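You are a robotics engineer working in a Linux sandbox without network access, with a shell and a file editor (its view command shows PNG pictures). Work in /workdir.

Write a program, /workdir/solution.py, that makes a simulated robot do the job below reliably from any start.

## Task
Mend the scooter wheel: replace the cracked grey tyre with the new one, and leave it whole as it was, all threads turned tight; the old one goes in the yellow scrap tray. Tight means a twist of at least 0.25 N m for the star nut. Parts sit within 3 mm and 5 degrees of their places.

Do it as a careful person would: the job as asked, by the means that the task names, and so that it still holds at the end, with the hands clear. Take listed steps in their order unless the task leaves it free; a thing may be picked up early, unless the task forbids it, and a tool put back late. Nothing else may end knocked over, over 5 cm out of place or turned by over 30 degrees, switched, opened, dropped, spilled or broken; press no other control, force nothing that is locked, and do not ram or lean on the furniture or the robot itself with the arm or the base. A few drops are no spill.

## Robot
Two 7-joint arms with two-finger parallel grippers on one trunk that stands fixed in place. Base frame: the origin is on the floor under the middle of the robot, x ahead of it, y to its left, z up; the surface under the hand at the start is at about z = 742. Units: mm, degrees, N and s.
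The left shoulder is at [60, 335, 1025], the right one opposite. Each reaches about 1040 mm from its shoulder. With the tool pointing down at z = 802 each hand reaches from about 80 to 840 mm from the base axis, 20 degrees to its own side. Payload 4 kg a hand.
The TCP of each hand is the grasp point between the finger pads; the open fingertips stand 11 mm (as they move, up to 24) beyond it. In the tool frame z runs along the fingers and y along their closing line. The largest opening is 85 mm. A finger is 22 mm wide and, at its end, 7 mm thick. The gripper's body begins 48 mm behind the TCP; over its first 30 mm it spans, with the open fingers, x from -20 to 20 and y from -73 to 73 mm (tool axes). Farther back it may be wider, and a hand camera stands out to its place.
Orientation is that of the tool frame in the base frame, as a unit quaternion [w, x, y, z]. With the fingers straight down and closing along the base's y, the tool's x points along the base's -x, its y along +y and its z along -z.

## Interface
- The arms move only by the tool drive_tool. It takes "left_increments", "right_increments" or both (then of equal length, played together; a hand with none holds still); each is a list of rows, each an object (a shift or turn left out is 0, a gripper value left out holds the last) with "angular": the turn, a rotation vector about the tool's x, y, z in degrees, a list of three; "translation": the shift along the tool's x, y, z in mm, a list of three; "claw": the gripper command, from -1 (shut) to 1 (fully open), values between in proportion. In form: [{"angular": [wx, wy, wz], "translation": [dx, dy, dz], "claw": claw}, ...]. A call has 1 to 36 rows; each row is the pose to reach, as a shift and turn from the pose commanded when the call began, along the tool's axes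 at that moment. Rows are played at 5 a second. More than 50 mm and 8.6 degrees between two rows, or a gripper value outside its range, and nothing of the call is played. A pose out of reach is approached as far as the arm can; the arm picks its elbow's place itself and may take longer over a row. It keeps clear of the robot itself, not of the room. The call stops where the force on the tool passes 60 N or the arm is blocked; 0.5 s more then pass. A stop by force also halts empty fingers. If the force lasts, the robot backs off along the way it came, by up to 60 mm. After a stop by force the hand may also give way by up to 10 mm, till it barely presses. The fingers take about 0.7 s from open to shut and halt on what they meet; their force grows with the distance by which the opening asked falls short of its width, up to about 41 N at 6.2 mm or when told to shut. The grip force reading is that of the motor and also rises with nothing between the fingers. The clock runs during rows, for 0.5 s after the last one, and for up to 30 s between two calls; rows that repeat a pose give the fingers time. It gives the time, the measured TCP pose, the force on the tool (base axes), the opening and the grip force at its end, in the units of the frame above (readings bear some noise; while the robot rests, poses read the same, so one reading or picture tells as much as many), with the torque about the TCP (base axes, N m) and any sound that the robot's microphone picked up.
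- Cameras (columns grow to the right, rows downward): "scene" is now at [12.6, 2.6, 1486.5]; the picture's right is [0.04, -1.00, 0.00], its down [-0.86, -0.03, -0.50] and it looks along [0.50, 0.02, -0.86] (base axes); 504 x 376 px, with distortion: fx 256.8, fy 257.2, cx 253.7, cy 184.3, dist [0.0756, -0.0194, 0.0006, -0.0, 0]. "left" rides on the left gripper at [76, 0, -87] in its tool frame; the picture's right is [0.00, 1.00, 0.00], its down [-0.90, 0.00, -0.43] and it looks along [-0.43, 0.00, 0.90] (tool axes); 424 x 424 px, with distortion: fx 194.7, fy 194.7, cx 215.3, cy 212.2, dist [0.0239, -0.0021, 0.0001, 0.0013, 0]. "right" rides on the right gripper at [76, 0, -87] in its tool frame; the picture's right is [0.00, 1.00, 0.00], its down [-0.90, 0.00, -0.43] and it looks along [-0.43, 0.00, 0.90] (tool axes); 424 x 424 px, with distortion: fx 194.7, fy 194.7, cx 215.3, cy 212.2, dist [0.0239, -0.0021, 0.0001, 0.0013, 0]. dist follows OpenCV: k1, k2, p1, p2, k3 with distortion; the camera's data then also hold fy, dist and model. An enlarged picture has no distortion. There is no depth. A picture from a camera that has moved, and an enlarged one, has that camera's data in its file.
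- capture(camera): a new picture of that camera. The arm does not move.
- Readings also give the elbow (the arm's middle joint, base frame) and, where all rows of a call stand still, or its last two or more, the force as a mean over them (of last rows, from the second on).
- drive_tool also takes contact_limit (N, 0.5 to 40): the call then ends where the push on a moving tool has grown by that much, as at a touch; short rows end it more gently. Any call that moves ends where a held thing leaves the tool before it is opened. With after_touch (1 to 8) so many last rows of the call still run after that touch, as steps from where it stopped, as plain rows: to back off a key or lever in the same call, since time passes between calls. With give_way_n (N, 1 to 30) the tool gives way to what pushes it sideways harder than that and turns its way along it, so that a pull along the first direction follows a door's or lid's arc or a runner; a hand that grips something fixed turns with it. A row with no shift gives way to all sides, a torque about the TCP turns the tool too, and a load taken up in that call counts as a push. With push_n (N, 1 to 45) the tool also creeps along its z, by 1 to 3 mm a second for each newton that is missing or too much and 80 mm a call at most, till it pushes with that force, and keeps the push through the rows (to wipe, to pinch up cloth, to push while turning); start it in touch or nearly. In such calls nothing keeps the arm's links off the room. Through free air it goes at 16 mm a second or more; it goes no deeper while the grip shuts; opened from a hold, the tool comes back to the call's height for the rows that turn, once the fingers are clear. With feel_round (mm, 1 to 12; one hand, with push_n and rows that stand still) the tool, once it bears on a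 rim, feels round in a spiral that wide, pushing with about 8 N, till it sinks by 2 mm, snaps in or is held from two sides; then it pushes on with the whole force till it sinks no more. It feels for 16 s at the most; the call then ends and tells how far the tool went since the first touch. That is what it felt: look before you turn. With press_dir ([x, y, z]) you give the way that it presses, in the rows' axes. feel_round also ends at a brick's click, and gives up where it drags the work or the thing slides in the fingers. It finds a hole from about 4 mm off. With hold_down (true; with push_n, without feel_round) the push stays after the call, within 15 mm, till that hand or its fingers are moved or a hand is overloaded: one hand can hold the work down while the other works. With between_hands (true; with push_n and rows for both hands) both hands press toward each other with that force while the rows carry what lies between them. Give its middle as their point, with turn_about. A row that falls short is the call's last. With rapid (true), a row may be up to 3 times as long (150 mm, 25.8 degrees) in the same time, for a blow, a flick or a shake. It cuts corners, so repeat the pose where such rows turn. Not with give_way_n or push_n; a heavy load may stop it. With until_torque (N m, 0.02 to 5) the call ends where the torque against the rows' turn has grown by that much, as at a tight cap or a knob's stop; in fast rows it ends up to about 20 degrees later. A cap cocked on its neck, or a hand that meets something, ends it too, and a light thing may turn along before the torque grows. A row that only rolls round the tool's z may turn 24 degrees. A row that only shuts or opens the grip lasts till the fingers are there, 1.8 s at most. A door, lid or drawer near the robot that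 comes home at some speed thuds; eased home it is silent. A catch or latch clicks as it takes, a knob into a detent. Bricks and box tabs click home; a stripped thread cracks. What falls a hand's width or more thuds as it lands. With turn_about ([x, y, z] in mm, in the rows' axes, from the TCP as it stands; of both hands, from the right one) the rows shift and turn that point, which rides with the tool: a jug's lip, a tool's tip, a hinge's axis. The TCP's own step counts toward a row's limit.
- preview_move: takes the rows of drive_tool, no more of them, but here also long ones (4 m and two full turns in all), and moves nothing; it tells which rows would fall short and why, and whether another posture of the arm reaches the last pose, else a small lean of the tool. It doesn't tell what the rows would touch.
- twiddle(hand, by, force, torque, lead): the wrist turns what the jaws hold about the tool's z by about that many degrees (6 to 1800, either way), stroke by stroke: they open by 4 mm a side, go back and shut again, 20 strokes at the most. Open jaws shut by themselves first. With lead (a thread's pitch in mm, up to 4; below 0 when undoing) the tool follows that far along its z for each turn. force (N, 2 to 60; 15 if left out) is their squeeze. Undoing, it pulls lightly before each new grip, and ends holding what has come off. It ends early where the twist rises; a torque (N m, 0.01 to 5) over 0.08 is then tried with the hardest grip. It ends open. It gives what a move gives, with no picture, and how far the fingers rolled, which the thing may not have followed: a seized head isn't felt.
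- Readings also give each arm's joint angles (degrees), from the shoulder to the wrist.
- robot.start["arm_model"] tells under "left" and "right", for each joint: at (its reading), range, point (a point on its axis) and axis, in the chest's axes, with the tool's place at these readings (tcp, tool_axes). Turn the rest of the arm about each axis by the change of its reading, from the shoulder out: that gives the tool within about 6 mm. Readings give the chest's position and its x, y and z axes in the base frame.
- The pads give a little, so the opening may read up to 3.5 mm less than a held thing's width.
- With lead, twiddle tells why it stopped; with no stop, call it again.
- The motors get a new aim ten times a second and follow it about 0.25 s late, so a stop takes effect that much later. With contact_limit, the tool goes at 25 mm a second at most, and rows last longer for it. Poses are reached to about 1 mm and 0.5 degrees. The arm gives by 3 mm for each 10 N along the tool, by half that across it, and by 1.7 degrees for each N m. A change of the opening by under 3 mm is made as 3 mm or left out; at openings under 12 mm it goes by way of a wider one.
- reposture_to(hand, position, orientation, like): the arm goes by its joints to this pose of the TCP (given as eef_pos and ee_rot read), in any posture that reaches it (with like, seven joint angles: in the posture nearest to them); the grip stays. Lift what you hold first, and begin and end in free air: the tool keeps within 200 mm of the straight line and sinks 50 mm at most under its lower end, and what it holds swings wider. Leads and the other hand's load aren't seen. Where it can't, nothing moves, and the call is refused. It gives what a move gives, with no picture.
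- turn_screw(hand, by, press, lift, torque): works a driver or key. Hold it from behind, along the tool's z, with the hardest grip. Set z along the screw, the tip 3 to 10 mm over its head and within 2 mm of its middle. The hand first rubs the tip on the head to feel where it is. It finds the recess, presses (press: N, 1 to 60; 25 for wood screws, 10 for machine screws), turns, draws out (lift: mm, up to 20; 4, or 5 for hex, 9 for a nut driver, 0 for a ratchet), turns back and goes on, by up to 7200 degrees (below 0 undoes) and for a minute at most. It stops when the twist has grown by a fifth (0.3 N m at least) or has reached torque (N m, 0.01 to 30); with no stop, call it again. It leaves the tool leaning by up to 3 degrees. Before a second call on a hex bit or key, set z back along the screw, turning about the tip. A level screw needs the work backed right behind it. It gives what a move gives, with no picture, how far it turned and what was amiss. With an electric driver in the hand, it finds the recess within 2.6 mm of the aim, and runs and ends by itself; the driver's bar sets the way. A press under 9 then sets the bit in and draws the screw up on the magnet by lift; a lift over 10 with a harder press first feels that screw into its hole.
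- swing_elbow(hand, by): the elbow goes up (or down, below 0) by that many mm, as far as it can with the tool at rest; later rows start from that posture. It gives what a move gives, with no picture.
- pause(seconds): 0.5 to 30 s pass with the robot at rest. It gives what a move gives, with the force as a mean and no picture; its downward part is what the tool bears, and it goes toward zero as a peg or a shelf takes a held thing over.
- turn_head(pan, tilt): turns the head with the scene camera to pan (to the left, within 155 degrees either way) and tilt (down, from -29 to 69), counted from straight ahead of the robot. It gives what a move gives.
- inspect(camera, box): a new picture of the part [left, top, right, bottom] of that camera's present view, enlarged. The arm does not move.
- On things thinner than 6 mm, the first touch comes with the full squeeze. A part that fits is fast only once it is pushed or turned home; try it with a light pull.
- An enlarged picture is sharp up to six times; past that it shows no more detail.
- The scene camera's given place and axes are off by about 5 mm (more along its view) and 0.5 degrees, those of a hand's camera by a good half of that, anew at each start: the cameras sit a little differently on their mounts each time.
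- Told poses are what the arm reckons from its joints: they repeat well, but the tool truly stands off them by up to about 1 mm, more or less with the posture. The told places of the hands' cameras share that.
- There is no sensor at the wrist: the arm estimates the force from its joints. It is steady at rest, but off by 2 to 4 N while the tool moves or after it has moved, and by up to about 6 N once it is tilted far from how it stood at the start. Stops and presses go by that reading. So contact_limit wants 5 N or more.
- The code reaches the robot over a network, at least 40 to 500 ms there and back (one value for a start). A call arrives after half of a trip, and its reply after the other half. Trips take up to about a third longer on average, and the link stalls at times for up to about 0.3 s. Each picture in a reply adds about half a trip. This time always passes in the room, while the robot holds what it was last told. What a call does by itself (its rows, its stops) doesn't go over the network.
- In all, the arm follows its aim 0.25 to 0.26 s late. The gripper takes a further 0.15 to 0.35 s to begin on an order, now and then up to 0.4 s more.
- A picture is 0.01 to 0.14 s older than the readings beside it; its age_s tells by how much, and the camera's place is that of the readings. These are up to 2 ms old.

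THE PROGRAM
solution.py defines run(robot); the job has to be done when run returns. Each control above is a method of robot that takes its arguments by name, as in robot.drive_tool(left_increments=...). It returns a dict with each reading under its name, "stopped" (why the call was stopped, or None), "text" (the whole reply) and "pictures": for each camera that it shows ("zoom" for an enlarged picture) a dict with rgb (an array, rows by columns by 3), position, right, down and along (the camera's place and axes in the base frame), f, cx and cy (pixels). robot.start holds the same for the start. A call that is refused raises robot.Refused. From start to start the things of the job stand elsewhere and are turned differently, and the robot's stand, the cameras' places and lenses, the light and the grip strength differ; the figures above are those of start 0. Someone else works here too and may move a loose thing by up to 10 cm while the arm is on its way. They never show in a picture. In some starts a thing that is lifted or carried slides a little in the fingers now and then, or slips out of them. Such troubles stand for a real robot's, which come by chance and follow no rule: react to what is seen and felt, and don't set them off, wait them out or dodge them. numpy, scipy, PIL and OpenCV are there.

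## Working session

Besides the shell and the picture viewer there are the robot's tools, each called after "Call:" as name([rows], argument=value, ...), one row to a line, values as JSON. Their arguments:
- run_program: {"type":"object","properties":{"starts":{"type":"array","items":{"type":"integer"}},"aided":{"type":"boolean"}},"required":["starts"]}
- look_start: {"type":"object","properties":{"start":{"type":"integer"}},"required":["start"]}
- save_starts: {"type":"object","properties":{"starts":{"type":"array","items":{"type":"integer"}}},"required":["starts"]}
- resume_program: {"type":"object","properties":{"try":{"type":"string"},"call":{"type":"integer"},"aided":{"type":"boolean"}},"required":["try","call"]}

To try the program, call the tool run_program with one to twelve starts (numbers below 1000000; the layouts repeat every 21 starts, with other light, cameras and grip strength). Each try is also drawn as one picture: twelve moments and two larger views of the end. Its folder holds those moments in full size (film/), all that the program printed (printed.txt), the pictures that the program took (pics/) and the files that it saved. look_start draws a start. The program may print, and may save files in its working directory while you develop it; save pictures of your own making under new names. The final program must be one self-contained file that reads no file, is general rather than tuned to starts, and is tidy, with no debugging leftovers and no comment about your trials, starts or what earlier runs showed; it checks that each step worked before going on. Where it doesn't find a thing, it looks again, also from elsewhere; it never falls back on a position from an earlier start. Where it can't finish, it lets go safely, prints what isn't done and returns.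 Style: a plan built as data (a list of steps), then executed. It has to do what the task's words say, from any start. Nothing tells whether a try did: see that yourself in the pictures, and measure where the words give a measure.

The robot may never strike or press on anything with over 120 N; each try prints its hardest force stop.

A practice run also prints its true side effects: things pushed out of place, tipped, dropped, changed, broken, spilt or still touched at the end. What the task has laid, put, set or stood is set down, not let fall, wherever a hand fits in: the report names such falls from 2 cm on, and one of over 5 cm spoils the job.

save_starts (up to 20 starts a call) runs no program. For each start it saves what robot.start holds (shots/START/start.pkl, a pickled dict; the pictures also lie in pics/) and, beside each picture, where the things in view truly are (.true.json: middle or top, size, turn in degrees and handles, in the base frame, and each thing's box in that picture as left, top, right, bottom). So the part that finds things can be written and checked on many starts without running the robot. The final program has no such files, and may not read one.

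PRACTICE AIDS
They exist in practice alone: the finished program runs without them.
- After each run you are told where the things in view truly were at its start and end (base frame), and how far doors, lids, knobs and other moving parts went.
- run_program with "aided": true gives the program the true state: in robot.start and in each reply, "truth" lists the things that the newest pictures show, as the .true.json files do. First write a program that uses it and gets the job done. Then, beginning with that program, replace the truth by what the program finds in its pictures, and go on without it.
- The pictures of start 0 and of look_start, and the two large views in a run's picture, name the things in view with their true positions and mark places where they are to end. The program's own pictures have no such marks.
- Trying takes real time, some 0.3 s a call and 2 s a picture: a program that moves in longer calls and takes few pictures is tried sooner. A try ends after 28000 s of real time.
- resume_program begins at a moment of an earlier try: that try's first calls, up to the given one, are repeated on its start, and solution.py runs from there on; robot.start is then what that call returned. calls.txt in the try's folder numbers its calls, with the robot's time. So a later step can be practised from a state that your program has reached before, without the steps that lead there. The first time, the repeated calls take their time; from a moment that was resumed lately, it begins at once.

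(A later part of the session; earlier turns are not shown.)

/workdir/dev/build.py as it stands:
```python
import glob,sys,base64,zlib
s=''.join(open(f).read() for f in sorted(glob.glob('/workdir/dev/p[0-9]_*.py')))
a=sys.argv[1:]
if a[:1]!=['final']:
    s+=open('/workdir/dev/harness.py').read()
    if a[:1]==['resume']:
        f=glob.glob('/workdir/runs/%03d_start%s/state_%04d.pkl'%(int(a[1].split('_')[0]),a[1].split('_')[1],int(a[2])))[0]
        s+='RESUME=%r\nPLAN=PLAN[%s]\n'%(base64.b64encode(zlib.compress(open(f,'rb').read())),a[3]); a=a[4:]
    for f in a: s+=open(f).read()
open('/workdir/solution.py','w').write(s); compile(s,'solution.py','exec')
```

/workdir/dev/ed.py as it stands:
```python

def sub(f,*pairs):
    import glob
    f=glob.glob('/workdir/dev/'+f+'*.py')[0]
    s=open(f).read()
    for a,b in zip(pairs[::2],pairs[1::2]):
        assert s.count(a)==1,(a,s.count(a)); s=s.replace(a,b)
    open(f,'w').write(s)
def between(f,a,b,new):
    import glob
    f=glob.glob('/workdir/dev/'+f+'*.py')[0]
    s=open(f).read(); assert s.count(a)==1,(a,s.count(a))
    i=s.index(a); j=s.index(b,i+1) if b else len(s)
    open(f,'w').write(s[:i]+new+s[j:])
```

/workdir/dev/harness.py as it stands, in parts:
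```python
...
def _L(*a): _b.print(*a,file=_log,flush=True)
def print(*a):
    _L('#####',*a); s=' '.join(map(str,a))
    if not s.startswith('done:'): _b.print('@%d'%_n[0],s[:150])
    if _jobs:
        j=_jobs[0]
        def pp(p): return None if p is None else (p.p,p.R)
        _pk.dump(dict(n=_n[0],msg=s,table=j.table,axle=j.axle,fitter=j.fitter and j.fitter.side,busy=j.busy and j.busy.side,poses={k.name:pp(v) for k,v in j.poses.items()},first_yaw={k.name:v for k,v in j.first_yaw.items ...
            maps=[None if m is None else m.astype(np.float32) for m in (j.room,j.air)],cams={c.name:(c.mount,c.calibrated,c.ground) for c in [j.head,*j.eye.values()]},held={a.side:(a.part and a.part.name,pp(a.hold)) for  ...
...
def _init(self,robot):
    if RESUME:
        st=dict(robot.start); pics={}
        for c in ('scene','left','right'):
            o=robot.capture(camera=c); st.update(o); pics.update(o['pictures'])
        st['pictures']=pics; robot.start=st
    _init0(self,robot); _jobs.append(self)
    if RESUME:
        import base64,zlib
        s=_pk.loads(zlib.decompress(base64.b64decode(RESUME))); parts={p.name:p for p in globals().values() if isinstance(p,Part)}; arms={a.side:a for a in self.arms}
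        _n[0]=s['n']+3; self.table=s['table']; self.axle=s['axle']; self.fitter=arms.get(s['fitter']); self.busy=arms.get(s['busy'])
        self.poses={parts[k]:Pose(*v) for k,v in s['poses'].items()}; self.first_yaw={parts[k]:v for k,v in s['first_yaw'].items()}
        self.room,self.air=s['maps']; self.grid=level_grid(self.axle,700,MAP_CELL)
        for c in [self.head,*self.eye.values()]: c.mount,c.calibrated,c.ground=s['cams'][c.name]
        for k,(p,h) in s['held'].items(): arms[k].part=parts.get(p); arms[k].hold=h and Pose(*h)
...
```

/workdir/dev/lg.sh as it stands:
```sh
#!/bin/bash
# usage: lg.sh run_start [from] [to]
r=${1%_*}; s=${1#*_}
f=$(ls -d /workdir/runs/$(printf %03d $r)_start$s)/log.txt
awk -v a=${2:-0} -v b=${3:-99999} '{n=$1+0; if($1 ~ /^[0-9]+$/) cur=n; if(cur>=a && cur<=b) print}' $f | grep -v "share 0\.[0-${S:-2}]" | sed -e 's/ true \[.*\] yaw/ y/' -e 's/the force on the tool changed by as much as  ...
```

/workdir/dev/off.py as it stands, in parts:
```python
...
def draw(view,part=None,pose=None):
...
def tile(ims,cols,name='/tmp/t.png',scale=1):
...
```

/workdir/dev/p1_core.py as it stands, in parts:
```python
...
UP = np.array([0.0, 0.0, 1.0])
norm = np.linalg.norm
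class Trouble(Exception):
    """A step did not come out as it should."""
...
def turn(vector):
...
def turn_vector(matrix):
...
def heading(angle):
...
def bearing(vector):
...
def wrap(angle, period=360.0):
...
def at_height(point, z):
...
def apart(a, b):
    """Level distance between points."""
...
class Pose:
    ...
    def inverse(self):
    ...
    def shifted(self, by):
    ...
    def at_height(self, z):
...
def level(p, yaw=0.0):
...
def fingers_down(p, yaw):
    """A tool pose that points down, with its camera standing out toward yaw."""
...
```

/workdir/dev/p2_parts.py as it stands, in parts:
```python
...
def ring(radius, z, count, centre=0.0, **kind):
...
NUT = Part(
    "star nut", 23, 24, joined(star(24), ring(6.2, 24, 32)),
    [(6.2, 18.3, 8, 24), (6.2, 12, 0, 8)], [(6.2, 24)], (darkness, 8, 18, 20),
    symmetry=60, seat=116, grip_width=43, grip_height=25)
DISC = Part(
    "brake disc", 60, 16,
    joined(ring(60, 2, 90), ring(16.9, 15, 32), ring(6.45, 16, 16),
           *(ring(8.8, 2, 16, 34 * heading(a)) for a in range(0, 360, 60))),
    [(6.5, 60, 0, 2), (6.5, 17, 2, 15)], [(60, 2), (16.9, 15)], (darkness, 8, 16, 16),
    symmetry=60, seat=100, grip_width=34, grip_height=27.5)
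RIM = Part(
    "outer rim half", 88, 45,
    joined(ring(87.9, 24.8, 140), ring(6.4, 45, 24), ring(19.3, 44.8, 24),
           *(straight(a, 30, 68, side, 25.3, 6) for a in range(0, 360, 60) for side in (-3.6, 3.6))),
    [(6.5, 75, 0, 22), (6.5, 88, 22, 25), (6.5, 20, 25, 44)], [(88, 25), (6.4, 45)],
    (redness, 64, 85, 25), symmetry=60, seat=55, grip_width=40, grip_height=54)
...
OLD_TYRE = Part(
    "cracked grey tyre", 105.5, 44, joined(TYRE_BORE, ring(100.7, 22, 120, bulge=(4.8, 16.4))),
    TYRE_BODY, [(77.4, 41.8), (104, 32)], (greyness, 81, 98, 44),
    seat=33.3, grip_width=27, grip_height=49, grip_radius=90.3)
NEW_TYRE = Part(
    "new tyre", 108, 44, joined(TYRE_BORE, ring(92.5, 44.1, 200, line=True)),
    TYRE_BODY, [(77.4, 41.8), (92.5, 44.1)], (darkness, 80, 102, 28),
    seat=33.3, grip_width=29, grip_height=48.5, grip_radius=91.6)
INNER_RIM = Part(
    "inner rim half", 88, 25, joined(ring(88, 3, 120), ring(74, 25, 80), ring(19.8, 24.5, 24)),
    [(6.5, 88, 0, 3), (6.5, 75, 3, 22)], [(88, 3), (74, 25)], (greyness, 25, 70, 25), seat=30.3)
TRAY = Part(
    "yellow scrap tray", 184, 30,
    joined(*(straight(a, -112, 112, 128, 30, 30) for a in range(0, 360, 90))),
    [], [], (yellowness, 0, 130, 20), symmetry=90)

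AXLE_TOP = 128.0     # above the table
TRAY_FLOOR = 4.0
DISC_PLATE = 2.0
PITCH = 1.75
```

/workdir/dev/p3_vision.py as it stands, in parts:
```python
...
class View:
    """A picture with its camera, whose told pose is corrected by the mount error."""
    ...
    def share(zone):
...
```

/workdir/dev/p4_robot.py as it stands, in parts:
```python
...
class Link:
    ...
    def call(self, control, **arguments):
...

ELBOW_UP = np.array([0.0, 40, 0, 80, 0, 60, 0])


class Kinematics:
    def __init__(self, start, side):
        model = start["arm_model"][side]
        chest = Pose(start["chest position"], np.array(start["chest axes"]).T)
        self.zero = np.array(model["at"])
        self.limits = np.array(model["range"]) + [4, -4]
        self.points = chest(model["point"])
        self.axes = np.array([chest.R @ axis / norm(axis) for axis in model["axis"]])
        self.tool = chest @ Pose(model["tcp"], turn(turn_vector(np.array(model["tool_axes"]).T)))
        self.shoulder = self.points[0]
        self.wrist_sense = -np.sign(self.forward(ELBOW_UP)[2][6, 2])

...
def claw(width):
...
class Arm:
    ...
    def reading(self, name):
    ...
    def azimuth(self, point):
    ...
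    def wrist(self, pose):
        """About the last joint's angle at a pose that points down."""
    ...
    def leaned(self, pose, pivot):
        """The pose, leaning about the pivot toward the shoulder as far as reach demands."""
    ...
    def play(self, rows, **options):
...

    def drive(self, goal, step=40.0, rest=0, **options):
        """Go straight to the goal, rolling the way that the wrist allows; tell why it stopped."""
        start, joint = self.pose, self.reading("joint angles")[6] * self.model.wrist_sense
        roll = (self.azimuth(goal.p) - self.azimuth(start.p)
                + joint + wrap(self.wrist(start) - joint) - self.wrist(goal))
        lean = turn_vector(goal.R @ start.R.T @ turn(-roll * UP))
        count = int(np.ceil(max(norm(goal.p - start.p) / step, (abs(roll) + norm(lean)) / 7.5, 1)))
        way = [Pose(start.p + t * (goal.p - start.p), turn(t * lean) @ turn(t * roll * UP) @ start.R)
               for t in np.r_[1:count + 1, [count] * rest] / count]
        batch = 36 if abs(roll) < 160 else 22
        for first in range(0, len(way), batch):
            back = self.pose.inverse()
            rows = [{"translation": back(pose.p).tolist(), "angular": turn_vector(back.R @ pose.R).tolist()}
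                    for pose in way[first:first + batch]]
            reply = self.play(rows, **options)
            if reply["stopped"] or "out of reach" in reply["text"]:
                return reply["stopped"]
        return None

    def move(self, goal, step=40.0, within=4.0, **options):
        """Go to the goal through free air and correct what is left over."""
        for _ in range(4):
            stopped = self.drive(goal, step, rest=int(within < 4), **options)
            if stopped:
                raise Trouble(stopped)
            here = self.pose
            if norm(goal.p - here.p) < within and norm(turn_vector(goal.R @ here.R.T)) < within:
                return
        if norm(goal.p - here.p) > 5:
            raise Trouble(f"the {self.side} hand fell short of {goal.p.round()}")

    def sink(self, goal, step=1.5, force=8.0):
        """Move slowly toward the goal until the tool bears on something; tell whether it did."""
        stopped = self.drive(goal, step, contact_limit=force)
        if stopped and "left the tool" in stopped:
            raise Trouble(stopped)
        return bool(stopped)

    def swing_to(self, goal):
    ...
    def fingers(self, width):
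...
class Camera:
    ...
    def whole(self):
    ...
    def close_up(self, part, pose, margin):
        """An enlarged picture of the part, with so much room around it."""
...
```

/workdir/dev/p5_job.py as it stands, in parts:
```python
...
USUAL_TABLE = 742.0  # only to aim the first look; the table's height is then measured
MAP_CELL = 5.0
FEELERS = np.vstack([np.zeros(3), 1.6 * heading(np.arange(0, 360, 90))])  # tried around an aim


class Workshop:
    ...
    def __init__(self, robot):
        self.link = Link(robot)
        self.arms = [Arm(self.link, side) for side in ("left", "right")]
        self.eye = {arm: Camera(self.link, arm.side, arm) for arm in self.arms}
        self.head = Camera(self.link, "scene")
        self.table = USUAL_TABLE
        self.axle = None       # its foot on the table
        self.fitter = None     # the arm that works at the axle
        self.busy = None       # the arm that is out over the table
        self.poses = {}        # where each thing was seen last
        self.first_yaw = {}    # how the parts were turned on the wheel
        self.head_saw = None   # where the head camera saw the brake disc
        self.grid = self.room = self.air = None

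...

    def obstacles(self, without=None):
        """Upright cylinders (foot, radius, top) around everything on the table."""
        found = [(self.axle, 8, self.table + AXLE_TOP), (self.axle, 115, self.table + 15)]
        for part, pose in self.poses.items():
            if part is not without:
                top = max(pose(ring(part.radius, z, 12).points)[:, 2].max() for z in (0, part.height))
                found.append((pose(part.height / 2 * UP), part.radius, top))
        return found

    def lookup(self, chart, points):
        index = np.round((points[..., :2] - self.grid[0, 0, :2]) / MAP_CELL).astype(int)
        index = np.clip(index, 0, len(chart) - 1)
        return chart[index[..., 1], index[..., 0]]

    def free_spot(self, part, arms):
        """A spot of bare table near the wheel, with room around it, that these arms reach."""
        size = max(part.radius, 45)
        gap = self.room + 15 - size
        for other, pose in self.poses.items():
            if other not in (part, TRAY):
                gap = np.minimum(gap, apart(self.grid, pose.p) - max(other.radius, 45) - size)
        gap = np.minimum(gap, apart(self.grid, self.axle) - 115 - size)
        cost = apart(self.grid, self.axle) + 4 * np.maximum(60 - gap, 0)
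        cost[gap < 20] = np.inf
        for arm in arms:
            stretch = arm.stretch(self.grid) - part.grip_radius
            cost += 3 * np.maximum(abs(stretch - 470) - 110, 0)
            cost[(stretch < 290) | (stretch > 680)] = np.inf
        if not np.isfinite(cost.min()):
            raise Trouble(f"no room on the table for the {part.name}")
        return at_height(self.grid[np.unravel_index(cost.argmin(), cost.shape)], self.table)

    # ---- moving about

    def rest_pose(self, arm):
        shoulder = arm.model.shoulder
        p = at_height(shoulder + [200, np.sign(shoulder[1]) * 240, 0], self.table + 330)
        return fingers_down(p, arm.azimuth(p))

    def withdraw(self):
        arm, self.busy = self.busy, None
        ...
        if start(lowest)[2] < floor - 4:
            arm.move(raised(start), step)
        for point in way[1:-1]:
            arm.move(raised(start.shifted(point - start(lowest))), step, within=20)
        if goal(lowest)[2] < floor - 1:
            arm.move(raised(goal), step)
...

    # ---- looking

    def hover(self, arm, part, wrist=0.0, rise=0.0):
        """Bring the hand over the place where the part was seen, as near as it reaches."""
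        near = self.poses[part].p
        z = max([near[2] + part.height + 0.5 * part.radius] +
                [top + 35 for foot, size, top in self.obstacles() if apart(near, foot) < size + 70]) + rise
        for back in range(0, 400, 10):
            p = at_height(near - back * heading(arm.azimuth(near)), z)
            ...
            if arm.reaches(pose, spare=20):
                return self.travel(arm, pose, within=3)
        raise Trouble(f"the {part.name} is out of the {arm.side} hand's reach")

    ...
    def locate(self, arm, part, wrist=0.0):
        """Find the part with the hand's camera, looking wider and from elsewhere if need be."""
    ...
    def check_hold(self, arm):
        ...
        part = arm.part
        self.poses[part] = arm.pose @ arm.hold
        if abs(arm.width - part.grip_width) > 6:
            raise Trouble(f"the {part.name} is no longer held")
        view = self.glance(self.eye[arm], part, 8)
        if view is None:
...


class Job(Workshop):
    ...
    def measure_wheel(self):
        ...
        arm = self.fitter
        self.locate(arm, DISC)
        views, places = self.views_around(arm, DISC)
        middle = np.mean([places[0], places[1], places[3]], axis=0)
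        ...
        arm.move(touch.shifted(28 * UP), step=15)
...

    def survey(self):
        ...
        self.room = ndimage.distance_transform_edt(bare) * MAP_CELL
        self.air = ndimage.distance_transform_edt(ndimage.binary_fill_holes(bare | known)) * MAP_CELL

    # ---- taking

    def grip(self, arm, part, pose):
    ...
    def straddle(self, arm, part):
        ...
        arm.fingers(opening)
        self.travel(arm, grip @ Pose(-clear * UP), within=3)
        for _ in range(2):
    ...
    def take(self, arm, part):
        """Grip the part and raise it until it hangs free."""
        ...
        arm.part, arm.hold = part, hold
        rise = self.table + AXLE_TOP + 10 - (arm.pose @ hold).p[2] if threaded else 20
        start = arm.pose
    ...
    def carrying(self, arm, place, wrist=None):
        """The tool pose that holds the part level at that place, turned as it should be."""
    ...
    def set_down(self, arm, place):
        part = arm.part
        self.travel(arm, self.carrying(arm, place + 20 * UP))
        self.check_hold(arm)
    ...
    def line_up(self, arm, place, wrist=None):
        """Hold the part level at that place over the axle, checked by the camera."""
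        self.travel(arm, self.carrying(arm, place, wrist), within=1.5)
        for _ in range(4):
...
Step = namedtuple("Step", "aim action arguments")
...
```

```bash
cd /workdir/dev && python - <<'E'
from ed import *
sub('p2','''    [], [], (yellowness''','''    [(0, 175, 0, 28)], [], (yellowness''','''TRAY_FLOOR = 4.0
''','''STAND = (115.0, 15.0)  # radius and height of its foot
TRAY_FLOOR = 4.0
''')
sub('p4','''        self.limits = np.array(model["range"]) + [4, -4]
''','''        self.limits = np.vstack([np.array(model["range"][:6]) + [4, -4], [-360, 360]])
''')
between('p4','    def drive(self','    def move(self','''    def turning(self, goal):
        """The turn to the goal the way that the wrist allows: its size, and the axes at each share."""
        start, joint = self.pose, self.reading("joint angles")[6] * self.model.wrist_sense
        roll = (self.azimuth(goal.p) - self.azimuth(start.p)
                + joint + wrap(self.wrist(start) - joint) - self.wrist(goal))
        lean = turn_vector(goal.R @ start.R.T @ turn(-roll * UP))
        return abs(roll) + norm(lean), lambda t: turn(t * lean) @ turn(t * roll * UP) @ start.R

    def follow(self, way, **options):
        """Go through the poses; tell why the arm stopped, if it did."""
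        while way:
            back, rows = self.pose.inverse(), []
            while way and len(rows) < 36 and not (rows and norm(rows[-1]["angular"]) > 160):
                pose, way = back @ way[0], way[1:]
                rows.append({"translation": pose.p.tolist(), "angular": turn_vector(pose.R).tolist()})
            reply = self.play(rows, **options)
            if reply["stopped"] or "out of reach" in reply["text"]:
                return reply["stopped"]
        return None

    def drive(self, goal, step=40.0, rest=0, **options):
        """Go straight to the goal and rest there for so many rows."""
        start, (angle, axes) = self.pose.p, self.turning(goal)
        count = int(np.ceil(max(norm(goal.p - start) / step, angle / ROW_TURN, 1)))
        shares = np.r_[1:count + 1, [count] * rest] / count
        return self.follow([Pose(start + t * (goal.p - start), axes(t)) for t in shares], **options)

''')
sub('p4','''ELBOW_UP = np.array([0.0, 40, 0, 80, 0, 60, 0])
''','''ELBOW_UP = np.array([0.0, 40, 0, 80, 0, 60, 0])
ROW_TURN = 7.5
''')
between('p4','    def move(self','    def sink(self','''    def short_of(self, goal):
        return max(norm(goal.p - self.pose.p), norm(turn_vector(goal.R @ self.pose.R.T)))

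    def move(self, goal, step=40.0, **options):
        """Go to the goal through free air."""
        for _ in range(4):
            stopped = self.drive(goal, step, rest=1, **options)
            if stopped:
                raise Trouble(stopped)
            if self.short_of(goal) < 4:
                return
        raise Trouble(f"the {self.side} hand fell short of {goal.p.round()}")

''')
between('p5','    def obstacles(self','    # ---- looking','''    def obstacles(self, without=None):
        """Upright cylinders (middle, radius, top) around everything on the table."""
        found = [(self.axle, 8, self.table + AXLE_TOP), (self.axle, STAND[0], self.table + STAND[1])]
        for part, pose in self.poses.items():
            for _, outer, low, high in part.body if part is not without else []:
                top = max(pose(ring(outer, z, 12).points)[:, 2].max() for z in (low, high))
                found.append((pose((low + high) / 2 * UP), 1.09 * outer + 3, top + 2))
        return found

    def skyline(self, points, radius, without=None):
        """The height of the highest thing within that radius of each point."""
        return np.max([np.where(apart(points, middle) < size + radius, top, self.table)
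                       for middle, size, top in self.obstacles(without)], axis=0)

    def lookup(self, chart, points):
        index = np.round((points[..., :2] - self.grid[0, 0, :2]) / MAP_CELL).astype(int)
        index = np.clip(index, 0, len(chart) - 1)
        return chart[index[..., 1], index[..., 0]]

    def free_spot(self, part, arms):
        """Book a spot of bare table near the wheel, with room around it, that these arms reach."""
        size = max(part.radius, 40)
        gap = np.minimum(self.room + 15, apart(self.grid, self.axle) - STAND[0]) - size
        for other, pose in self.poses.items():
            if other not in (part, TRAY):
                place = self.booked.get(other, pose.p)
                gap = np.minimum(gap, apart(self.grid, place) - max(other.radius, 40) - size)
        cost = apart(self.grid, self.axle) + 4 * np.maximum(45 - gap, 0) + 2 * np.maximum(150 - self.air, 0)
        cost[(gap < 15) | (self.air < 110)] = np.inf
        for arm in arms:
            stretch = arm.stretch(self.grid) - part.grip_radius
            cost += 2 * np.maximum(abs(stretch - 490) - 110, 0)
            cost[(stretch < 290) | (stretch > 680)] = np.inf
        if not np.isfinite(cost.min()):
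            raise Trouble(f"no room on the table for the {part.name}")
        self.booked[part] = at_height(self.grid[np.unravel_index(cost.argmin(), cost.shape)], self.table)
        return self.booked[part]

    # ---- moving about

    def rest_pose(self, arm):
        shoulder = arm.model.shoulder
        p = at_height(shoulder + [200, np.sign(shoulder[1]) * 240, 0], self.table + 330)
        return fingers_down(p, arm.azimuth(p))

    def withdraw(self):
        arm = self.busy
        if arm:
            p = at_height(arm.model.shoulder + 380 * heading(arm.azimuth(arm.pose.p)), self.table + 260)
            self.travel(arm, fingers_down(p, arm.azimuth(p)))
            arm.move(self.rest_pose(arm), step=45)
            self.busy = None

    def route(self, arm, start, end, radius):
        """A line from start to end that keeps off unknown things and, if it can, off known ones."""
        t = np.linspace(0, 1, 100)[:, None]
        aside = heading(bearing(end - start) + 90) * 4 * t * (1 - t)
        lines = [start + t * (end - start) + bend * aside for bend in range(-200, 201, 20)]

        def cost(line):
            hindrance = 1 + np.maximum(300 - arm.stretch(line), 0)
            if self.air is not None:
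                air = self.lookup(self.air, line)
                hindrance += np.maximum(min(130, air[0], air[-1]) - air, 0)
            if arm.part:
                hindrance += 2 * (self.skyline(line, radius, arm.part) > self.table)
            return hindrance.mean() * apart(line[1:], line[:-1]).sum()

        return min(lines, key=cost)

    def travel(self, arm, goal):
        """Go to the goal, clear of everything on the table; what the hand holds is carried low."""
        if self.busy is not arm:
            self.withdraw()
            self.busy = arm
        lowest = arm.hold.p if arm.part else 25 * UP
        radius = max(arm.part.radius if arm.part else 0, 45) + 10
        line = self.route(arm, arm.pose(lowest), goal(lowest), radius)
        run = np.r_[0, apart(line[1:], line[:-1]).cumsum()]
        floor = self.skyline(line, radius, arm.part) + CLEARANCE
        held_up = [0, -1] if arm.part else slice(None)
        floor[held_up] = np.maximum(floor[held_up], line[held_up, 2])
        heights = (floor - 1.5 * abs(run - run[:, None])).max(1)
        track = np.vstack([np.r_[line[0], 0], np.c_[line[:, :2], heights, np.linspace(0, 1, len(line))],
                           np.r_[line[-1], 1]])
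        angle, axes = arm.turning(goal)
        steps = np.diff(track, axis=0)
        rows = np.maximum(norm(steps[:, :3], axis=1) / (20 if arm.part else 38), steps[:, 3] * angle / 6.5)
        rows = np.r_[0, (rows + 1e-6).cumsum()]
        way = []
        for row in np.linspace(0, rows[-1], int(rows[-1]) + 2)[1:]:
            *point, share = (np.interp(row, rows, column) for column in track.T)
            way.append(arm.leaned(Pose(point - axes(share) @ lowest, axes(share)), np.array(point)))
        stopped = arm.follow(way + way[-1:] * 3)
        if stopped or arm.short_of(way[-1]) > 15:
            raise Trouble(stopped or f"the {arm.side} hand fell short of {goal.p.round()}")
        if arm.short_of(way[-1]) > 2:
            arm.move(way[-1])

''')
sub('p5','MAP_CELL = 5.0\n','MAP_CELL = 5.0\nCLEARANCE = 13.0     # kept under whatever moves over the table\n',
'''        self.head_saw = None ''','''        self.booked = {}       # spots on the table that are kept free for parts
        self.head_saw = None ''',
'''        z = max([near[2] + part.height + 0.5 * part.radius] +
                [top + 35 for foot, size, top in self.obstacles() if apart(near, foot) < size + 70]) + rise
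        for back in range(0, 400, 10):''','''        z = max(near[2] + part.height + 0.5 * part.radius, self.skyline(near, 100) + 40) + rise
        for back in np.arange(0.4 * part.grip_radius, 400, 10):''',
'self.travel(arm, pose, within=3)','self.travel(arm, pose)',
'self.travel(arm, grip @ Pose(-clear * UP), within=3)','self.travel(arm, grip @ Pose(-clear * UP))',
'self.travel(arm, self.carrying(arm, place, wrist), within=1.5)','self.travel(arm, self.carrying(arm, place, wrist))',
'''        self.locate(arm, DISC)
''','''        self.locate(arm, NUT)
        self.poses[DISC] = Pose(self.poses[NUT].p - DISC.height * UP, self.poses[DISC].R)
''',
'''        self.air = ndimage.distance_transform_edt(ndimage.binary_fill_holes(bare | known)) * MAP_CELL
''','''        self.air = ndimage.distance_transform_edt(ndimage.binary_fill_holes(bare | known)) * MAP_CELL
        for part in (RIM, DISC):
            self.free_spot(part, [self.fitter])
''',
'''        self.poses[part] = arm.pose @ arm.hold
        arm.part = arm.hold = None
''','''        self.poses[part] = arm.pose @ arm.hold
        self.booked.pop(part, None)
        arm.part = arm.hold = None
''',
'if threaded else 20','if threaded else CLEARANCE',
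'place + 20 * UP','place + CLEARANCE * UP')
sub('harness',"first_yaw={k.name:v for k,v in j.first_yaw.items()},","first_yaw={k.name:v for k,v in j.first_yaw.items()},booked={k.name:v for k,v in j.booked.items()},",
"        self.room,self.air=s['maps'];","        self.booked={parts[k]:v for k,v in s.get('booked',{}).items()}; self.room,self.air=s['maps'];")
E
python build.py
```

```text
(no output)
```

Call:
run_program(starts=[4,6,7], aided=true)

```text
start 4: the program ran to its end; ended at 862 s after 249 calls; force stops 0; side effects: none; picture: runs/018_start4/film.png
truly, at the start (base frame, mm): new tyre middle [635.0, 404.0, 771.0], turned -33.0 degrees; outer rim half middle [664.0, 27.0, 826.0], turned -88.0 degrees; brake disc middle [664.0, 27.0, 857.0], turned -88.0 degrees; star nut middle [664.0, 27.0, 877.0], turned -88.0 degrees; cracked grey tyre middle [664.0, 27.0, 804.0], turned -88.0 degrees; yellow scrap tray top [663.0, -324.0, 753.0], turned 92.0 degrees
truly, at the end (base frame, mm): new tyre middle [663.0, 27.0, 804.0], turned -71.0 degrees; outer rim half middle [664.0, 26.0, 826.0], turned -92.0 degrees; brake disc middle [664.0, 26.0, 857.0], turned -88.0 degrees; star nut middle [664.0, 27.0, 877.0], turned 29.0 degrees; cracked grey tyre middle [664.0, -319.0, 775.0], turned -116.0 degrees; yellow scrap tray top [664.0, -324.0, 753.0], turned 92.0 degrees
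@43 trouble (take off the star nut): stopped in row 27 (left hand): the held thing left the tool; the commanded pose is now the measured one

start 6: the program ran to its end; ended at 797 s after 242 calls; force stops 0; side effects: none; picture: runs/018_start6/film.png
truly, at the start (base frame, mm): new tyre middle [540.0, 264.0, 760.0], turned 13.0 degrees; outer rim half middle [642.0, -6.0, 816.0], turned -88.0 degrees; brake disc middle [642.0, -6.0, 846.0], turned -88.0 degrees; star nut middle [642.0, -6.0, 866.0], turned -88.0 degrees; cracked grey tyre middle [642.0, -6.0, 793.0], turned -88.0 degrees; yellow scrap tray top [646.0, -356.0, 742.0], turned 92.0 degrees
truly, at the end (base frame, mm): new tyre middle [643.0, -6.0, 793.0], turned -9.0 degrees; outer rim half middle [643.0, -6.0, 816.0], turned -87.0 degrees; brake disc middle [642.0, -5.0, 846.0], turned -88.0 degrees; star nut middle [642.0, -6.0, 866.0], turned 25.0 degrees; cracked grey tyre middle [648.0, -357.0, 764.0], turned -119.0 degrees; yellow scrap tray top [646.0, -356.0, 742.0], turned 92.0 degrees
@48 trouble (take off the star nut): the star nut did not come to rest

start 7: the program ran to its end; ended at 839 s after 230 calls; force stops 0; side effects: none; picture: runs/018_start7/film.png
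truly, at the start (base frame, mm): new tyre middle [565.0, 404.0, 757.0], turned 127.0 degrees; outer rim half middle [688.0, 41.0, 813.0], turned -91.0 degrees; brake disc middle [688.0, 41.0, 843.0], turned -91.0 degrees; star nut middle [688.0, 41.0, 863.0], turned -91.0 degrees; cracked grey tyre middle [688.0, 41.0, 790.0], turned -91.0 degrees; yellow scrap tray top [671.0, -309.0, 739.0], turned 89.0 degrees
truly, at the end (base frame, mm): new tyre middle [688.0, 41.0, 790.0], turned 93.0 degrees; outer rim half middle [689.0, 41.0, 813.0], turned -91.0 degrees; brake disc middle [688.0, 41.0, 843.0], turned -91.0 degrees; star nut middle [688.0, 41.0, 863.0], turned 32.0 degrees; cracked grey tyre middle [654.0, -310.0, 761.0], turned -120.0 degrees; yellow scrap tray top [671.0, -309.0, 739.0], turned 89.0 degrees
```

```bash
cd /workdir/dev && W=200 ./lg.sh 18_4 40 50; echo; W=200 ./lg.sh 18_6 44 54; echo; grep -n 'tray \[' ../runs/01[78]_*/log.txt | cut -c1-200; W=200 ./lg.sh 18_7 | grep -B8 'done: put the' 
```

```text
40 t312 take/unscrew/twiddle l [663.2 27.2 912.3] yaw 141.5 tilt 0.1 F [-0.1 -2.1 -0.3] Tz -0.14 w 43.2 g 37.6 J347 23 35 -161 fingers rolled: -720.0 strokes: 5 stopped: it has come off its thread and
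41 t313 take/move/follow l [663.1 27.3 913.1] yaw 141.5 tilt 0.1 F [0.5 -1.4 0.3] Tz -0.12 w 43.2 g 37.8 J347 23 35 -161
    42 take/check_hold/glance star nut [663.31  27.35 882.72] yaw 139.5 tilt 1.3 share 1.00 ERR [0.  0.3 1.7] y 80.0 tilt 1
43 t320 set_down/travel/follow l [589.7 210.8 798.1] yaw 0.2 tilt 1.2 F [0.0 -1.3 3.0] Tz -0.04 w 0.0 g 27.9 J347 -7 85 -20 stopped in row 27: the held thing left the tool
##### trouble (take off the star nut): stopped in row 27: the held thing left the tool; the commanded pose is now the measured one
44 t322 take/straddle/fingers l [588.6 211.2 797.6] yaw 0.2 tilt 1.4 F [-0.3 -1.0 -0.6] Tz -0.14 w 85.3 g 0.1 J347 -7 85 -20
45 t324 hover/travel/follow l [590.3 211.6 871.9] yaw 0.2 tilt 0.3 F [-0.2 -1.2 -0.7] Tz -0.06 w 85.3 g 0.1 J347 -8 80 -17
    46 straddle/locate/glance star nut [592.41 215.41 749.86] yaw -10.7 tilt 0.4 share 0.32 ERR [  5.3 -14.6   0.9] y -71.0 tilt 0
    46 locate/glance/find star nut [586.77 230.94 749.63] yaw -10.9 tilt 0.2 share 1.00 ERR [-0.2  1.   0.6] y -71.0 tilt 0
47 t327 take/straddle/fingers l [590.3 211.6 871.9] yaw 0.2 tilt 0.3 F [-0.2 -1.2 -0.6] Tz -0.05 w 68.8 g 0.1 J347 -8 80 -17
48 t329 straddle/travel/follow l [586.7 231.6 798.3] yaw -10.9 tilt 0.2 F [0.5 -0.6 0.7] Tz 0.05 w 68.8 g 0.1 J347 -10 86 -7
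    49 take/straddle/glance star nut [586.96 231.18 749.44] yaw -10.9 tilt 0.1 share 1.00 ERR [-0.1  1.2  0.4] y -71.0 tilt 0
50 t332 straddle/sink/follow l [586.5 231.2 775.0] yaw -10.9 tilt 0.5 F [0.6 -1.3 -0.2] Tz -0.11 w 68.8 g 0.1 J347 -9 86 -8

44 t319 set_down/travel/follow r [606.3 -142.4 864.4] yaw 37.8 tilt 0.5 F [1.3 -0.5 -1.4] Tz -0.03 w 43.3 g 42.8 J347 2 72 20
45 t322 set_down/travel/follow r [597.6 -175.8 782.0] yaw -0.0 tilt 0.5 F [1.5 -0.7 -1.4] Tz 0.08 w 43.3 g 42.6 J347 10 81 -9
    46 set_down/check_hold/glance star nut [ 597.85 -175.75  750.44] yaw 2.6 tilt 0.4 share 1.00 ERR [-0.2  1.3 -1.6] y -117.0 tilt 0
47 t324 set_down/sink/follow r [598.1 -174.6 772.8] yaw -0.0 tilt 0.5 F [1.1 -0.6 -0.6] Tz 0.1 w 43.3 g 42.9 J347 10 81 -9
48 t326 set_down/sink/follow r [598.7 -174.5 768.3] yaw 0.0 tilt 0.4 F [-0.5 -0.3 6.2] Tz 0.06 w 43.3 g 41.7 J347 10 81 -8
##### trouble (take off the star nut): the star nut did not come to rest
49 t328 set_down/travel/follow r [596.8 -174.8 776.0] yaw 0.0 tilt 0.7 F [0.9 0.7 -0.2] Tz -0.11 w 43.3 g 42.9 J347 10 81 -8
50 t329 travel/move/follow r [597.3 -175.0 781.4] yaw 0.0 tilt 0.7 F [1.2 -0.1 -1.6] Tz -0.08 w 43.3 g 41.9 J347 10 80 -8
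    51 set_down/check_hold/glance star nut [ 597.5  -174.55  750.16] yaw 2.7 tilt 0.2 share 1.00 ERR [-0.5  1.4 -0.8] y -117.0 tilt 0
52 t330 set_down/sink/follow r [598.3 -174.3 773.3] yaw -0.0 tilt 0.5 F [1.5 0.2 -0.1] Tz 0.05 w 43.3 g 42.9 J347 10 81 -9
53 t333 set_down/sink/follow r [598.1 -174.8 768.7] yaw -0.0 tilt 0.4 F [1.2 0.6 0.7] Tz -0.02 w 43.3 g 43.0 J347 10 81 -8 stopped in row 8: TOUCH
54 t334 set_down/let_go/fingers r [598.1 -174.8 768.7] yaw -0.0 tilt 0.4 F [1.4 0.7 -0.2] Tz -0.02 w 56.8 g 0.0 J347 10 81 -8

../runs/017_start1/log.txt:89:    47 scan_from_head/scan/find yellow scrap tray [ 657.89 -488.01  746.12] yaw -6.8 tilt 0.2 share 1.00 
../runs/017_start19/log.txt:36:    25 scan_from_head/scan/find yellow scrap tray [ 721.92 -286.37  733.82] yaw 3.6 tilt 0.1 share 1.00 
../runs/017_start2/log.txt:43:    26 scan_from_head/scan/find yellow scrap tray [ 684.91 -180.26  745.02] yaw 5.0 tilt 0.3 share 0.93 
../runs/017_start3/log.txt:57:    33 scan_from_head/scan/find yellow scrap tray [ 758.62 -161.36  738.33] yaw 8.8 tilt 0.2 share 1.00 
../runs/017_start4/log.txt:57:    33 scan_from_head/scan/find yellow scrap tray [ 662.59 -318.85  750.01] yaw 1.7 tilt 0.0 share 0.99 
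../runs/017_start5/log.txt:42:    26 scan_from_head/scan/find yellow scrap tray [ 611.32 -462.84  736.87] yaw 79.7 tilt 0.3 share 1.00 
../runs/018_start4/log.txt:37:    25 scan_from_head/scan/find yellow scrap tray [ 662.52 -318.83  750.06] yaw 1.7 tilt 0.0 share 0.97 
../runs/018_start6/log.txt:37:    25 scan_from_head/scan/find yellow scrap tray [ 648.36 -355.61  736.83] yaw 2.1 tilt 0.1 share 0.98 
../runs/018_start7/log.txt:35:    25 scan_from_head/scan/find yellow scrap tray [ 652.77 -310.3   734.2 ] yaw -0.8 tilt 0.1 share 0.76 
116 t463 set_down/travel/follow r [561.1 -313.8 801.2] yaw 91.8 tilt 0.8 F [0.0 0.5 -3.4] Tz 0.08 w 27.9 g 38.6 J347 -29 93 66
    117 set_down/check_hold/glance cracked grey tyre [ 651.89 -310.5   750.97] yaw -28.8 tilt 1.5 share 0.88 ERR [-0.9  0.1 -1. ] y -120.0 tilt 0
118 t466 set_down/sink/follow r [562.4 -314.4 793.3] yaw 92.0 tilt 1.4 F [-0.8 -0.5 -2.9] Tz 0.07 w 27.9 g 37.5 J347 -30 94 66
119 t468 set_down/sink/follow r [562.3 -313.9 789.8] yaw 91.9 tilt 1.2 F [-0.6 -0.2 0.4] Tz 0.12 w 27.9 g 37.5 J347 -29 94 66 stopped in row 7: TOUCH
120 t470 set_down/let_go/fingers r [562.4 -314.1 788.7] yaw 91.9 tilt 1.0 F [0.0 0.2 1.4] Tz 0.06 w 40.8 g 0.1 J347 -30 94 66
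121 t472 let_go/move/follow r [562.0 -314.2 819.4] yaw 92.0 tilt 1.3 F [-0.1 0.9 -0.6] Tz -0.03 w 40.8 g 0.0 J347 -31 93 68
122 t474 hover/travel/follow r [616.6 -310.7 837.3] yaw 92.3 tilt 0.3 F [-0.3 -0.2 0.6] Tz -0.01 w 40.8 g 0.1 J347 -31 78 71
    123 shift/locate/glance cracked grey tyre [ 653.06 -309.66  739.56] yaw -28.7 tilt 0.6 share 0.97 ERR [-0.8  0.2  0.6] y -120.0 tilt 0
##### done: put the cracked tyre in the scrap tray
```

```bash
cd /workdir/dev && python - <<'E'
from ed import *
sub('p4','''        stopped = self.drive(goal, step, contact_limit=force)
        if stopped and "left the tool" in stopped:
            raise Trouble(stopped)
        return bool(stopped)
''','''        stopped = self.drive(goal, step, contact_limit=force)
        if stopped and "left the tool" in stopped:
            raise Trouble(stopped)
        return bool(stopped) or self.pose.p[2] > goal.p[2] + 2.5
''')
E
cat > x2.py <<'E'
def exp(self):
    rng=np.random.default_rng(int(self.axle[0]*100))
    for part,(lo,hi) in ((NUT,(95,150)),(DISC,(85,165)),(RIM,(90,185)),(OLD_TYRE,(100,190)),(NEW_TYRE,(30,170))):
        try:
            arm=self.fitter if part is not NEW_TYRE else self.arms[0]
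            self.take(arm,part)
            ang={NUT:180,DISC:225,RIM:145,OLD_TYRE:-80,NEW_TYRE:90}[part]
            d=rng.uniform(lo,hi); u=heading(ang)
            p=self.axle+(d-40)*u; p=at_height(p,self.skyline(p+25*u,max(part.radius,45)+10,part)+13)
            p[2]=max(p[2],self.skyline(p,part.radius+3,part)+6)
            self.travel(arm,self.carrying(arm,p))
            v=arm.pose.R.T@u
            arm.play([{"translation":(v*18*k).tolist(),"claw":claw(part.grip_width+20)} for k in range(1,5)])
            arm.part=arm.hold=None
            self.link.call('pause',seconds=2)
            arm.fingers(85)
            self.poses[part]=level(self.axle+d*u+40*UP)
            cam=self.eye[arm]
            for wrist,rise in ((-100,90),(100,90),(0,90)):
                self.hover(arm,part,wrist,rise); cam.whole(); _rec[-1]['drop']=(part.name,self.axle+d*u,'whole',self.axle)
            t=_truth[part.name][0]; print(part.name,round(d),round(apart(t['centre'],self.axle)),round(t['centre'][2]-self.table),t['tilt'])
            self.poses[part]=level(np.array(t['centre'])-part.height/2*UP)
            for wrist in (-100,100,0):
                self.hover(arm,part,wrist,0 if part is NUT else 60); cam.close_up(part,self.poses[part],25); _rec[-1]['drop']=(part.name,self.axle+d*u,'close',self.axle)
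            if t['tilt']>10 and part is not NUT: self.poses[part]=self.poses[part].shifted(50*UP)
        except Trouble as e:
            print('T',e); break
    _L(_truth)
PLAN=PLAN[:3]+[Step('x',exp,())]
ATTEMPTS=2
E
python build.py x2.py
```

```text
(no output)
```

Call:
run_program(starts=[8,9,10,12,13,21], aided=true)

```text
start 8: the program ran to its end; ended at 504 s after 130 calls; force stops 0; side effects: sw disc is still touched; picture: runs/019_start8/film.png
truly, at the start (base frame, mm): new tyre middle [623.0, 297.0, 763.0], turned 167.0 degrees; outer rim half middle [639.0, -8.0, 818.0], turned -88.0 degrees; brake disc middle [639.0, -8.0, 849.0], turned -88.0 degrees; star nut middle [639.0, -8.0, 869.0], turned -88.0 degrees; cracked grey tyre middle [639.0, -8.0, 796.0], turned -88.0 degrees; yellow scrap tray top [642.0, -358.0, 745.0], turned 92.0 degrees
truly, at the end (base frame, mm): inner rim half middle [640.0, -8.0, 783.0], turned -88.0 degrees; new tyre middle [623.0, 297.0, 763.0], turned 167.0 degrees; outer rim half middle [511.0, 83.0, 801.0], turned -88.0 degrees; brake disc middle [538.0, -107.0, 787.0], turned -84.0 degrees; star nut middle [224.0, -20.0, 753.0], turned 135.0 degrees; cracked grey tyre middle [640.0, -9.0, 796.0], turned -87.0 degrees; yellow scrap tray top [642.0, -358.0, 745.0], turned 92.0 degrees; yellow scrap tray middle [642.0, -358.0, 756.0], turned -88.0 degrees
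@55 star nut 123 416 12 180
@85 brake disc 100 135 48 47
@115 outer rim half 137 158 60 35
@130 T the cracked grey tyre has moved

start 9: the program ran to its end; ended at 623 s after 195 calls; force stops 0; side effects: sw nut on the floor; picture: runs/019_start9/film.png
truly, at the start (base frame, mm): new tyre middle [445.0, 264.0, 770.0], turned -66.0 degrees; outer rim half middle [643.0, -9.0, 825.0], turned -87.0 degrees; brake disc middle [643.0, -9.0, 856.0], turned -87.0 degrees; star nut middle [643.0, -9.0, 876.0], turned -87.0 degrees; cracked grey tyre middle [643.0, -9.0, 803.0], turned -87.0 degrees; yellow scrap tray top [649.0, -359.0, 752.0], turned 93.0 degrees
truly, at the end (base frame, mm): inner rim half middle [643.0, -9.0, 791.0], turned -83.0 degrees; new tyre middle [649.0, 50.0, 810.0], turned -89.0 degrees; outer rim half middle [487.0, 78.0, 770.0], turned -97.0 degrees; brake disc middle [479.0, -230.0, 774.0], turned -99.0 degrees; cracked grey tyre middle [676.0, -175.0, 809.0], turned -102.0 degrees; yellow scrap tray top [651.0, -360.0, 752.0], turned 92.0 degrees; leaflet middle [807.0, 398.0, 880.0], turned -68.0 degrees
@54 star nut 135 314 -727 0
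@84 brake disc 141 115 59 76
@114 outer rim half 157 168 59 33
@144 cracked grey tyre 170 163 63 9
@188 new tyre 72 60 63 21

start 10: the program ran to its end; ended at 495 s after 129 calls; force stops 0; side effects: sw rim out is still touched; picture: runs/019_start10/film.png
truly, at the start (base frame, mm): new tyre middle [601.0, 293.0, 758.0], turned -25.0 degrees; outer rim half middle [651.0, 26.0, 814.0], turned -92.0 degrees; brake disc middle [651.0, 26.0, 844.0], turned -92.0 degrees; star nut middle [651.0, 26.0, 864.0], turned -92.0 degrees; cracked grey tyre middle [651.0, 26.0, 791.0], turned -92.0 degrees; yellow scrap tray top [627.0, -323.0, 740.0], turned 88.0 degrees; yellow scrap tray middle [627.0, -323.0, 751.0], turned -92.0 degrees
truly, at the end (base frame, mm): inner rim half middle [651.0, 26.0, 780.0], turned -93.0 degrees; new tyre middle [601.0, 293.0, 758.0], turned -25.0 degrees; outer rim half middle [508.0, 123.0, 792.0], turned -94.0 degrees; brake disc middle [530.0, -94.0, 744.0], turned -95.0 degrees; star nut middle [549.0, 73.0, 748.0], turned 38.0 degrees; cracked grey tyre middle [651.0, 26.0, 792.0], turned -93.0 degrees; yellow scrap tray top [627.0, -323.0, 740.0], turned 88.0 degrees; yellow scrap tray middle [627.0, -323.0, 751.0], turned -92.0 degrees; leaflet middle [929.0, 301.0, 869.0], turned -97.0 degrees
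@54 star nut 113 112 13 180
@84 brake disc 146 170 9 0
@114 outer rim half 176 169 59 32
@129 T the fingers met something beside the cracked grey tyre

start 12: the program ran to its end; ended at 646 s after 195 calls; force stops 0; side effects: none; picture: runs/019_start12/film.png
truly, at the start (base frame, mm): new tyre middle [680.0, 234.0, 769.0], turned 75.0 degrees; outer rim half middle [689.0, -99.0, 825.0], turned -93.0 degrees; brake disc middle [689.0, -99.0, 855.0], turned -93.0 degrees; star nut middle [689.0, -99.0, 875.0], turned -93.0 degrees; cracked grey tyre middle [689.0, -99.0, 802.0], turned -93.0 degrees; yellow scrap tray top [661.0, -448.0, 751.0], turned 87.0 degrees
truly, at the end (base frame, mm): 
@54 star nut 124 209 13 180
@84 brake disc 93 1 109 0
@114 outer rim half 163 1 79 0
@144 cracked grey tyre 168 1 56 0
@188 new tyre 114 333 23 0

start 13: the program ran to its end; ended at 480 s after 128 calls; force stops 0; side effects: sw rim out is still touched; picture: runs/019_start13/film.png
truly, at the start (base frame, mm): new tyre middle [565.0, 410.0, 770.0], turned -56.0 degrees; outer rim half middle [684.0, 57.0, 826.0], turned -87.0 degrees; brake disc middle [684.0, 57.0, 856.0], turned -87.0 degrees; star nut middle [684.0, 57.0, 876.0], turned -87.0 degrees; cracked grey tyre middle [684.0, 57.0, 803.0], turned -87.0 degrees; yellow scrap tray top [692.0, -293.0, 752.0], turned 93.0 degrees
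truly, at the end (base frame, mm): 
@54 star nut 143 223 13 180
@84 brake disc 160 0 108 0
@114 outer rim half 98 0 78 0
@128 T the cracked grey tyre has moved

start 21: the program ran to its end; ended at 481 s after 128 calls; force stops 0; side effects: sw rim out is still touched; picture: runs/019_start21/film.png
truly, at the start (base frame, mm): new tyre middle [521.0, 294.0, 764.0], turned -161.0 degrees; outer rim half middle [660.0, 45.0, 820.0], turned -87.0 degrees; brake disc middle [660.0, 45.0, 850.0], turned -87.0 degrees; star nut middle [660.0, 45.0, 870.0], turned -87.0 degrees; cracked grey tyre middle [660.0, 45.0, 797.0], turned -87.0 degrees; yellow scrap tray top [669.0, -305.0, 746.0], turned 93.0 degrees; yellow scrap tray middle [669.0, -305.0, 757.0], turned -87.0 degrees
truly, at the end (base frame, mm): inner rim half middle [660.0, 45.0, 786.0], turned -86.0 degrees; new tyre middle [521.0, 294.0, 764.0], turned -161.0 degrees; outer rim half middle [507.0, 103.0, 800.0], turned -97.0 degrees; brake disc middle [547.0, -73.0, 750.0], turned -85.0 degrees; star nut middle [533.0, 8.0, 754.0], turned 171.0 degrees; cracked grey tyre middle [660.0, 45.0, 799.0], turned -86.0 degrees; yellow scrap tray top [669.0, -305.0, 746.0], turned 93.0 degrees; yellow scrap tray middle [669.0, -305.0, 757.0], turned -87.0 degrees; leaflet middle [814.0, 437.0, 875.0], turned -99.0 degrees
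@53 star nut 104 132 12 180
@83 brake disc 136 128 51 51
@113 outer rim half 166 161 60 34
@128 T the fingers met something beside the cracked grey tyre
```

```bash
cd /workdir/dev && grep -c ERR ../runs/019_start*/log.txt; grep ERR ../runs/019_start12/log.txt | tail -1 | cut -c1-100; tail -3 ../runs/019_start9/log.txt | head -1 | cut -c1-700; cat > t5.py <<'E'
from off import *
PARTS={p.name:p for p in (NUT,DISC,RIM,OLD_TYRE,NEW_TYRE,TRAY,INNER_RIM)}
def mk(r): return View(r['pic'],r['mount'],r['ground'],r['tool'] and Pose(*r['tool']),r['width'])
def drops(pat='/workdir/runs/019_*'):
    for d in sorted(glob.glob(pat)):
        R=[r for r in pickle.load(open(d+'/views.pkl','rb')) if 'drop' in r]
        for k in range(0,len(R)-5,6): yield d.split('start')[-1],PARTS[R[k]['drop'][0]],R[k:k+6]
if __name__=='__main__':
    ims=[]
    for s,p,R in drops():
        if s in('8','9') and p is not NUT or s=='12' : ims.append(draw(mk(R[2])))
    tile(ims,4,scale=0.7)
E
python t5.py
```

```text
../runs/019_start10/log.txt:38
../runs/019_start12/log.txt:23
../runs/019_start13/log.txt:21
../runs/019_start21/log.txt:38
../runs/019_start8/log.txt:40
../runs/019_start9/log.txt:47
    42 take/check_hold/glance star nut [689.42 -99.28 878.44] yaw -171.6 tilt 0.6 share 0.95 ERR [ 0
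{'new tyre': ({'name': 'new tyre', 'centre': [649.0, 50.0, 810.0], 'size': [216.0, 216.0, 44.0], 'yaw': -89.0, 'tilt': 21, 'foot_top_z': [745.0, 876.0]}, 195), 'outer rim half': ({'name': 'outer rim half', 'centre': [487.0, 78.0, 770.0], 'size': [176.0, 176.0, 45.0], 'yaw': -97.0, 'tilt': 0, 'foot_top_z': [748.0, 793.0]}, 195), 'brake disc': ({'name': 'brake disc', 'centre': [479.0, -230.0, 774.0], 'size': [120.0, 120.0, 16.0], 'yaw': -99.0, 'tilt': 19, 'foot_top_z': [744.0, 804.0]}, 195), 'star nut': ({'name': 'star nut', 'centre': [870.0, -227.0, 20.0], 'size': [44.0, 42.0, 24.0], 'yaw': -57.0, 'tilt': 0, 'foot_top_z': [8.0, 32.0]}, 195), 'cracked grey tyre': ({'name': 'cracked grey tyre',
```

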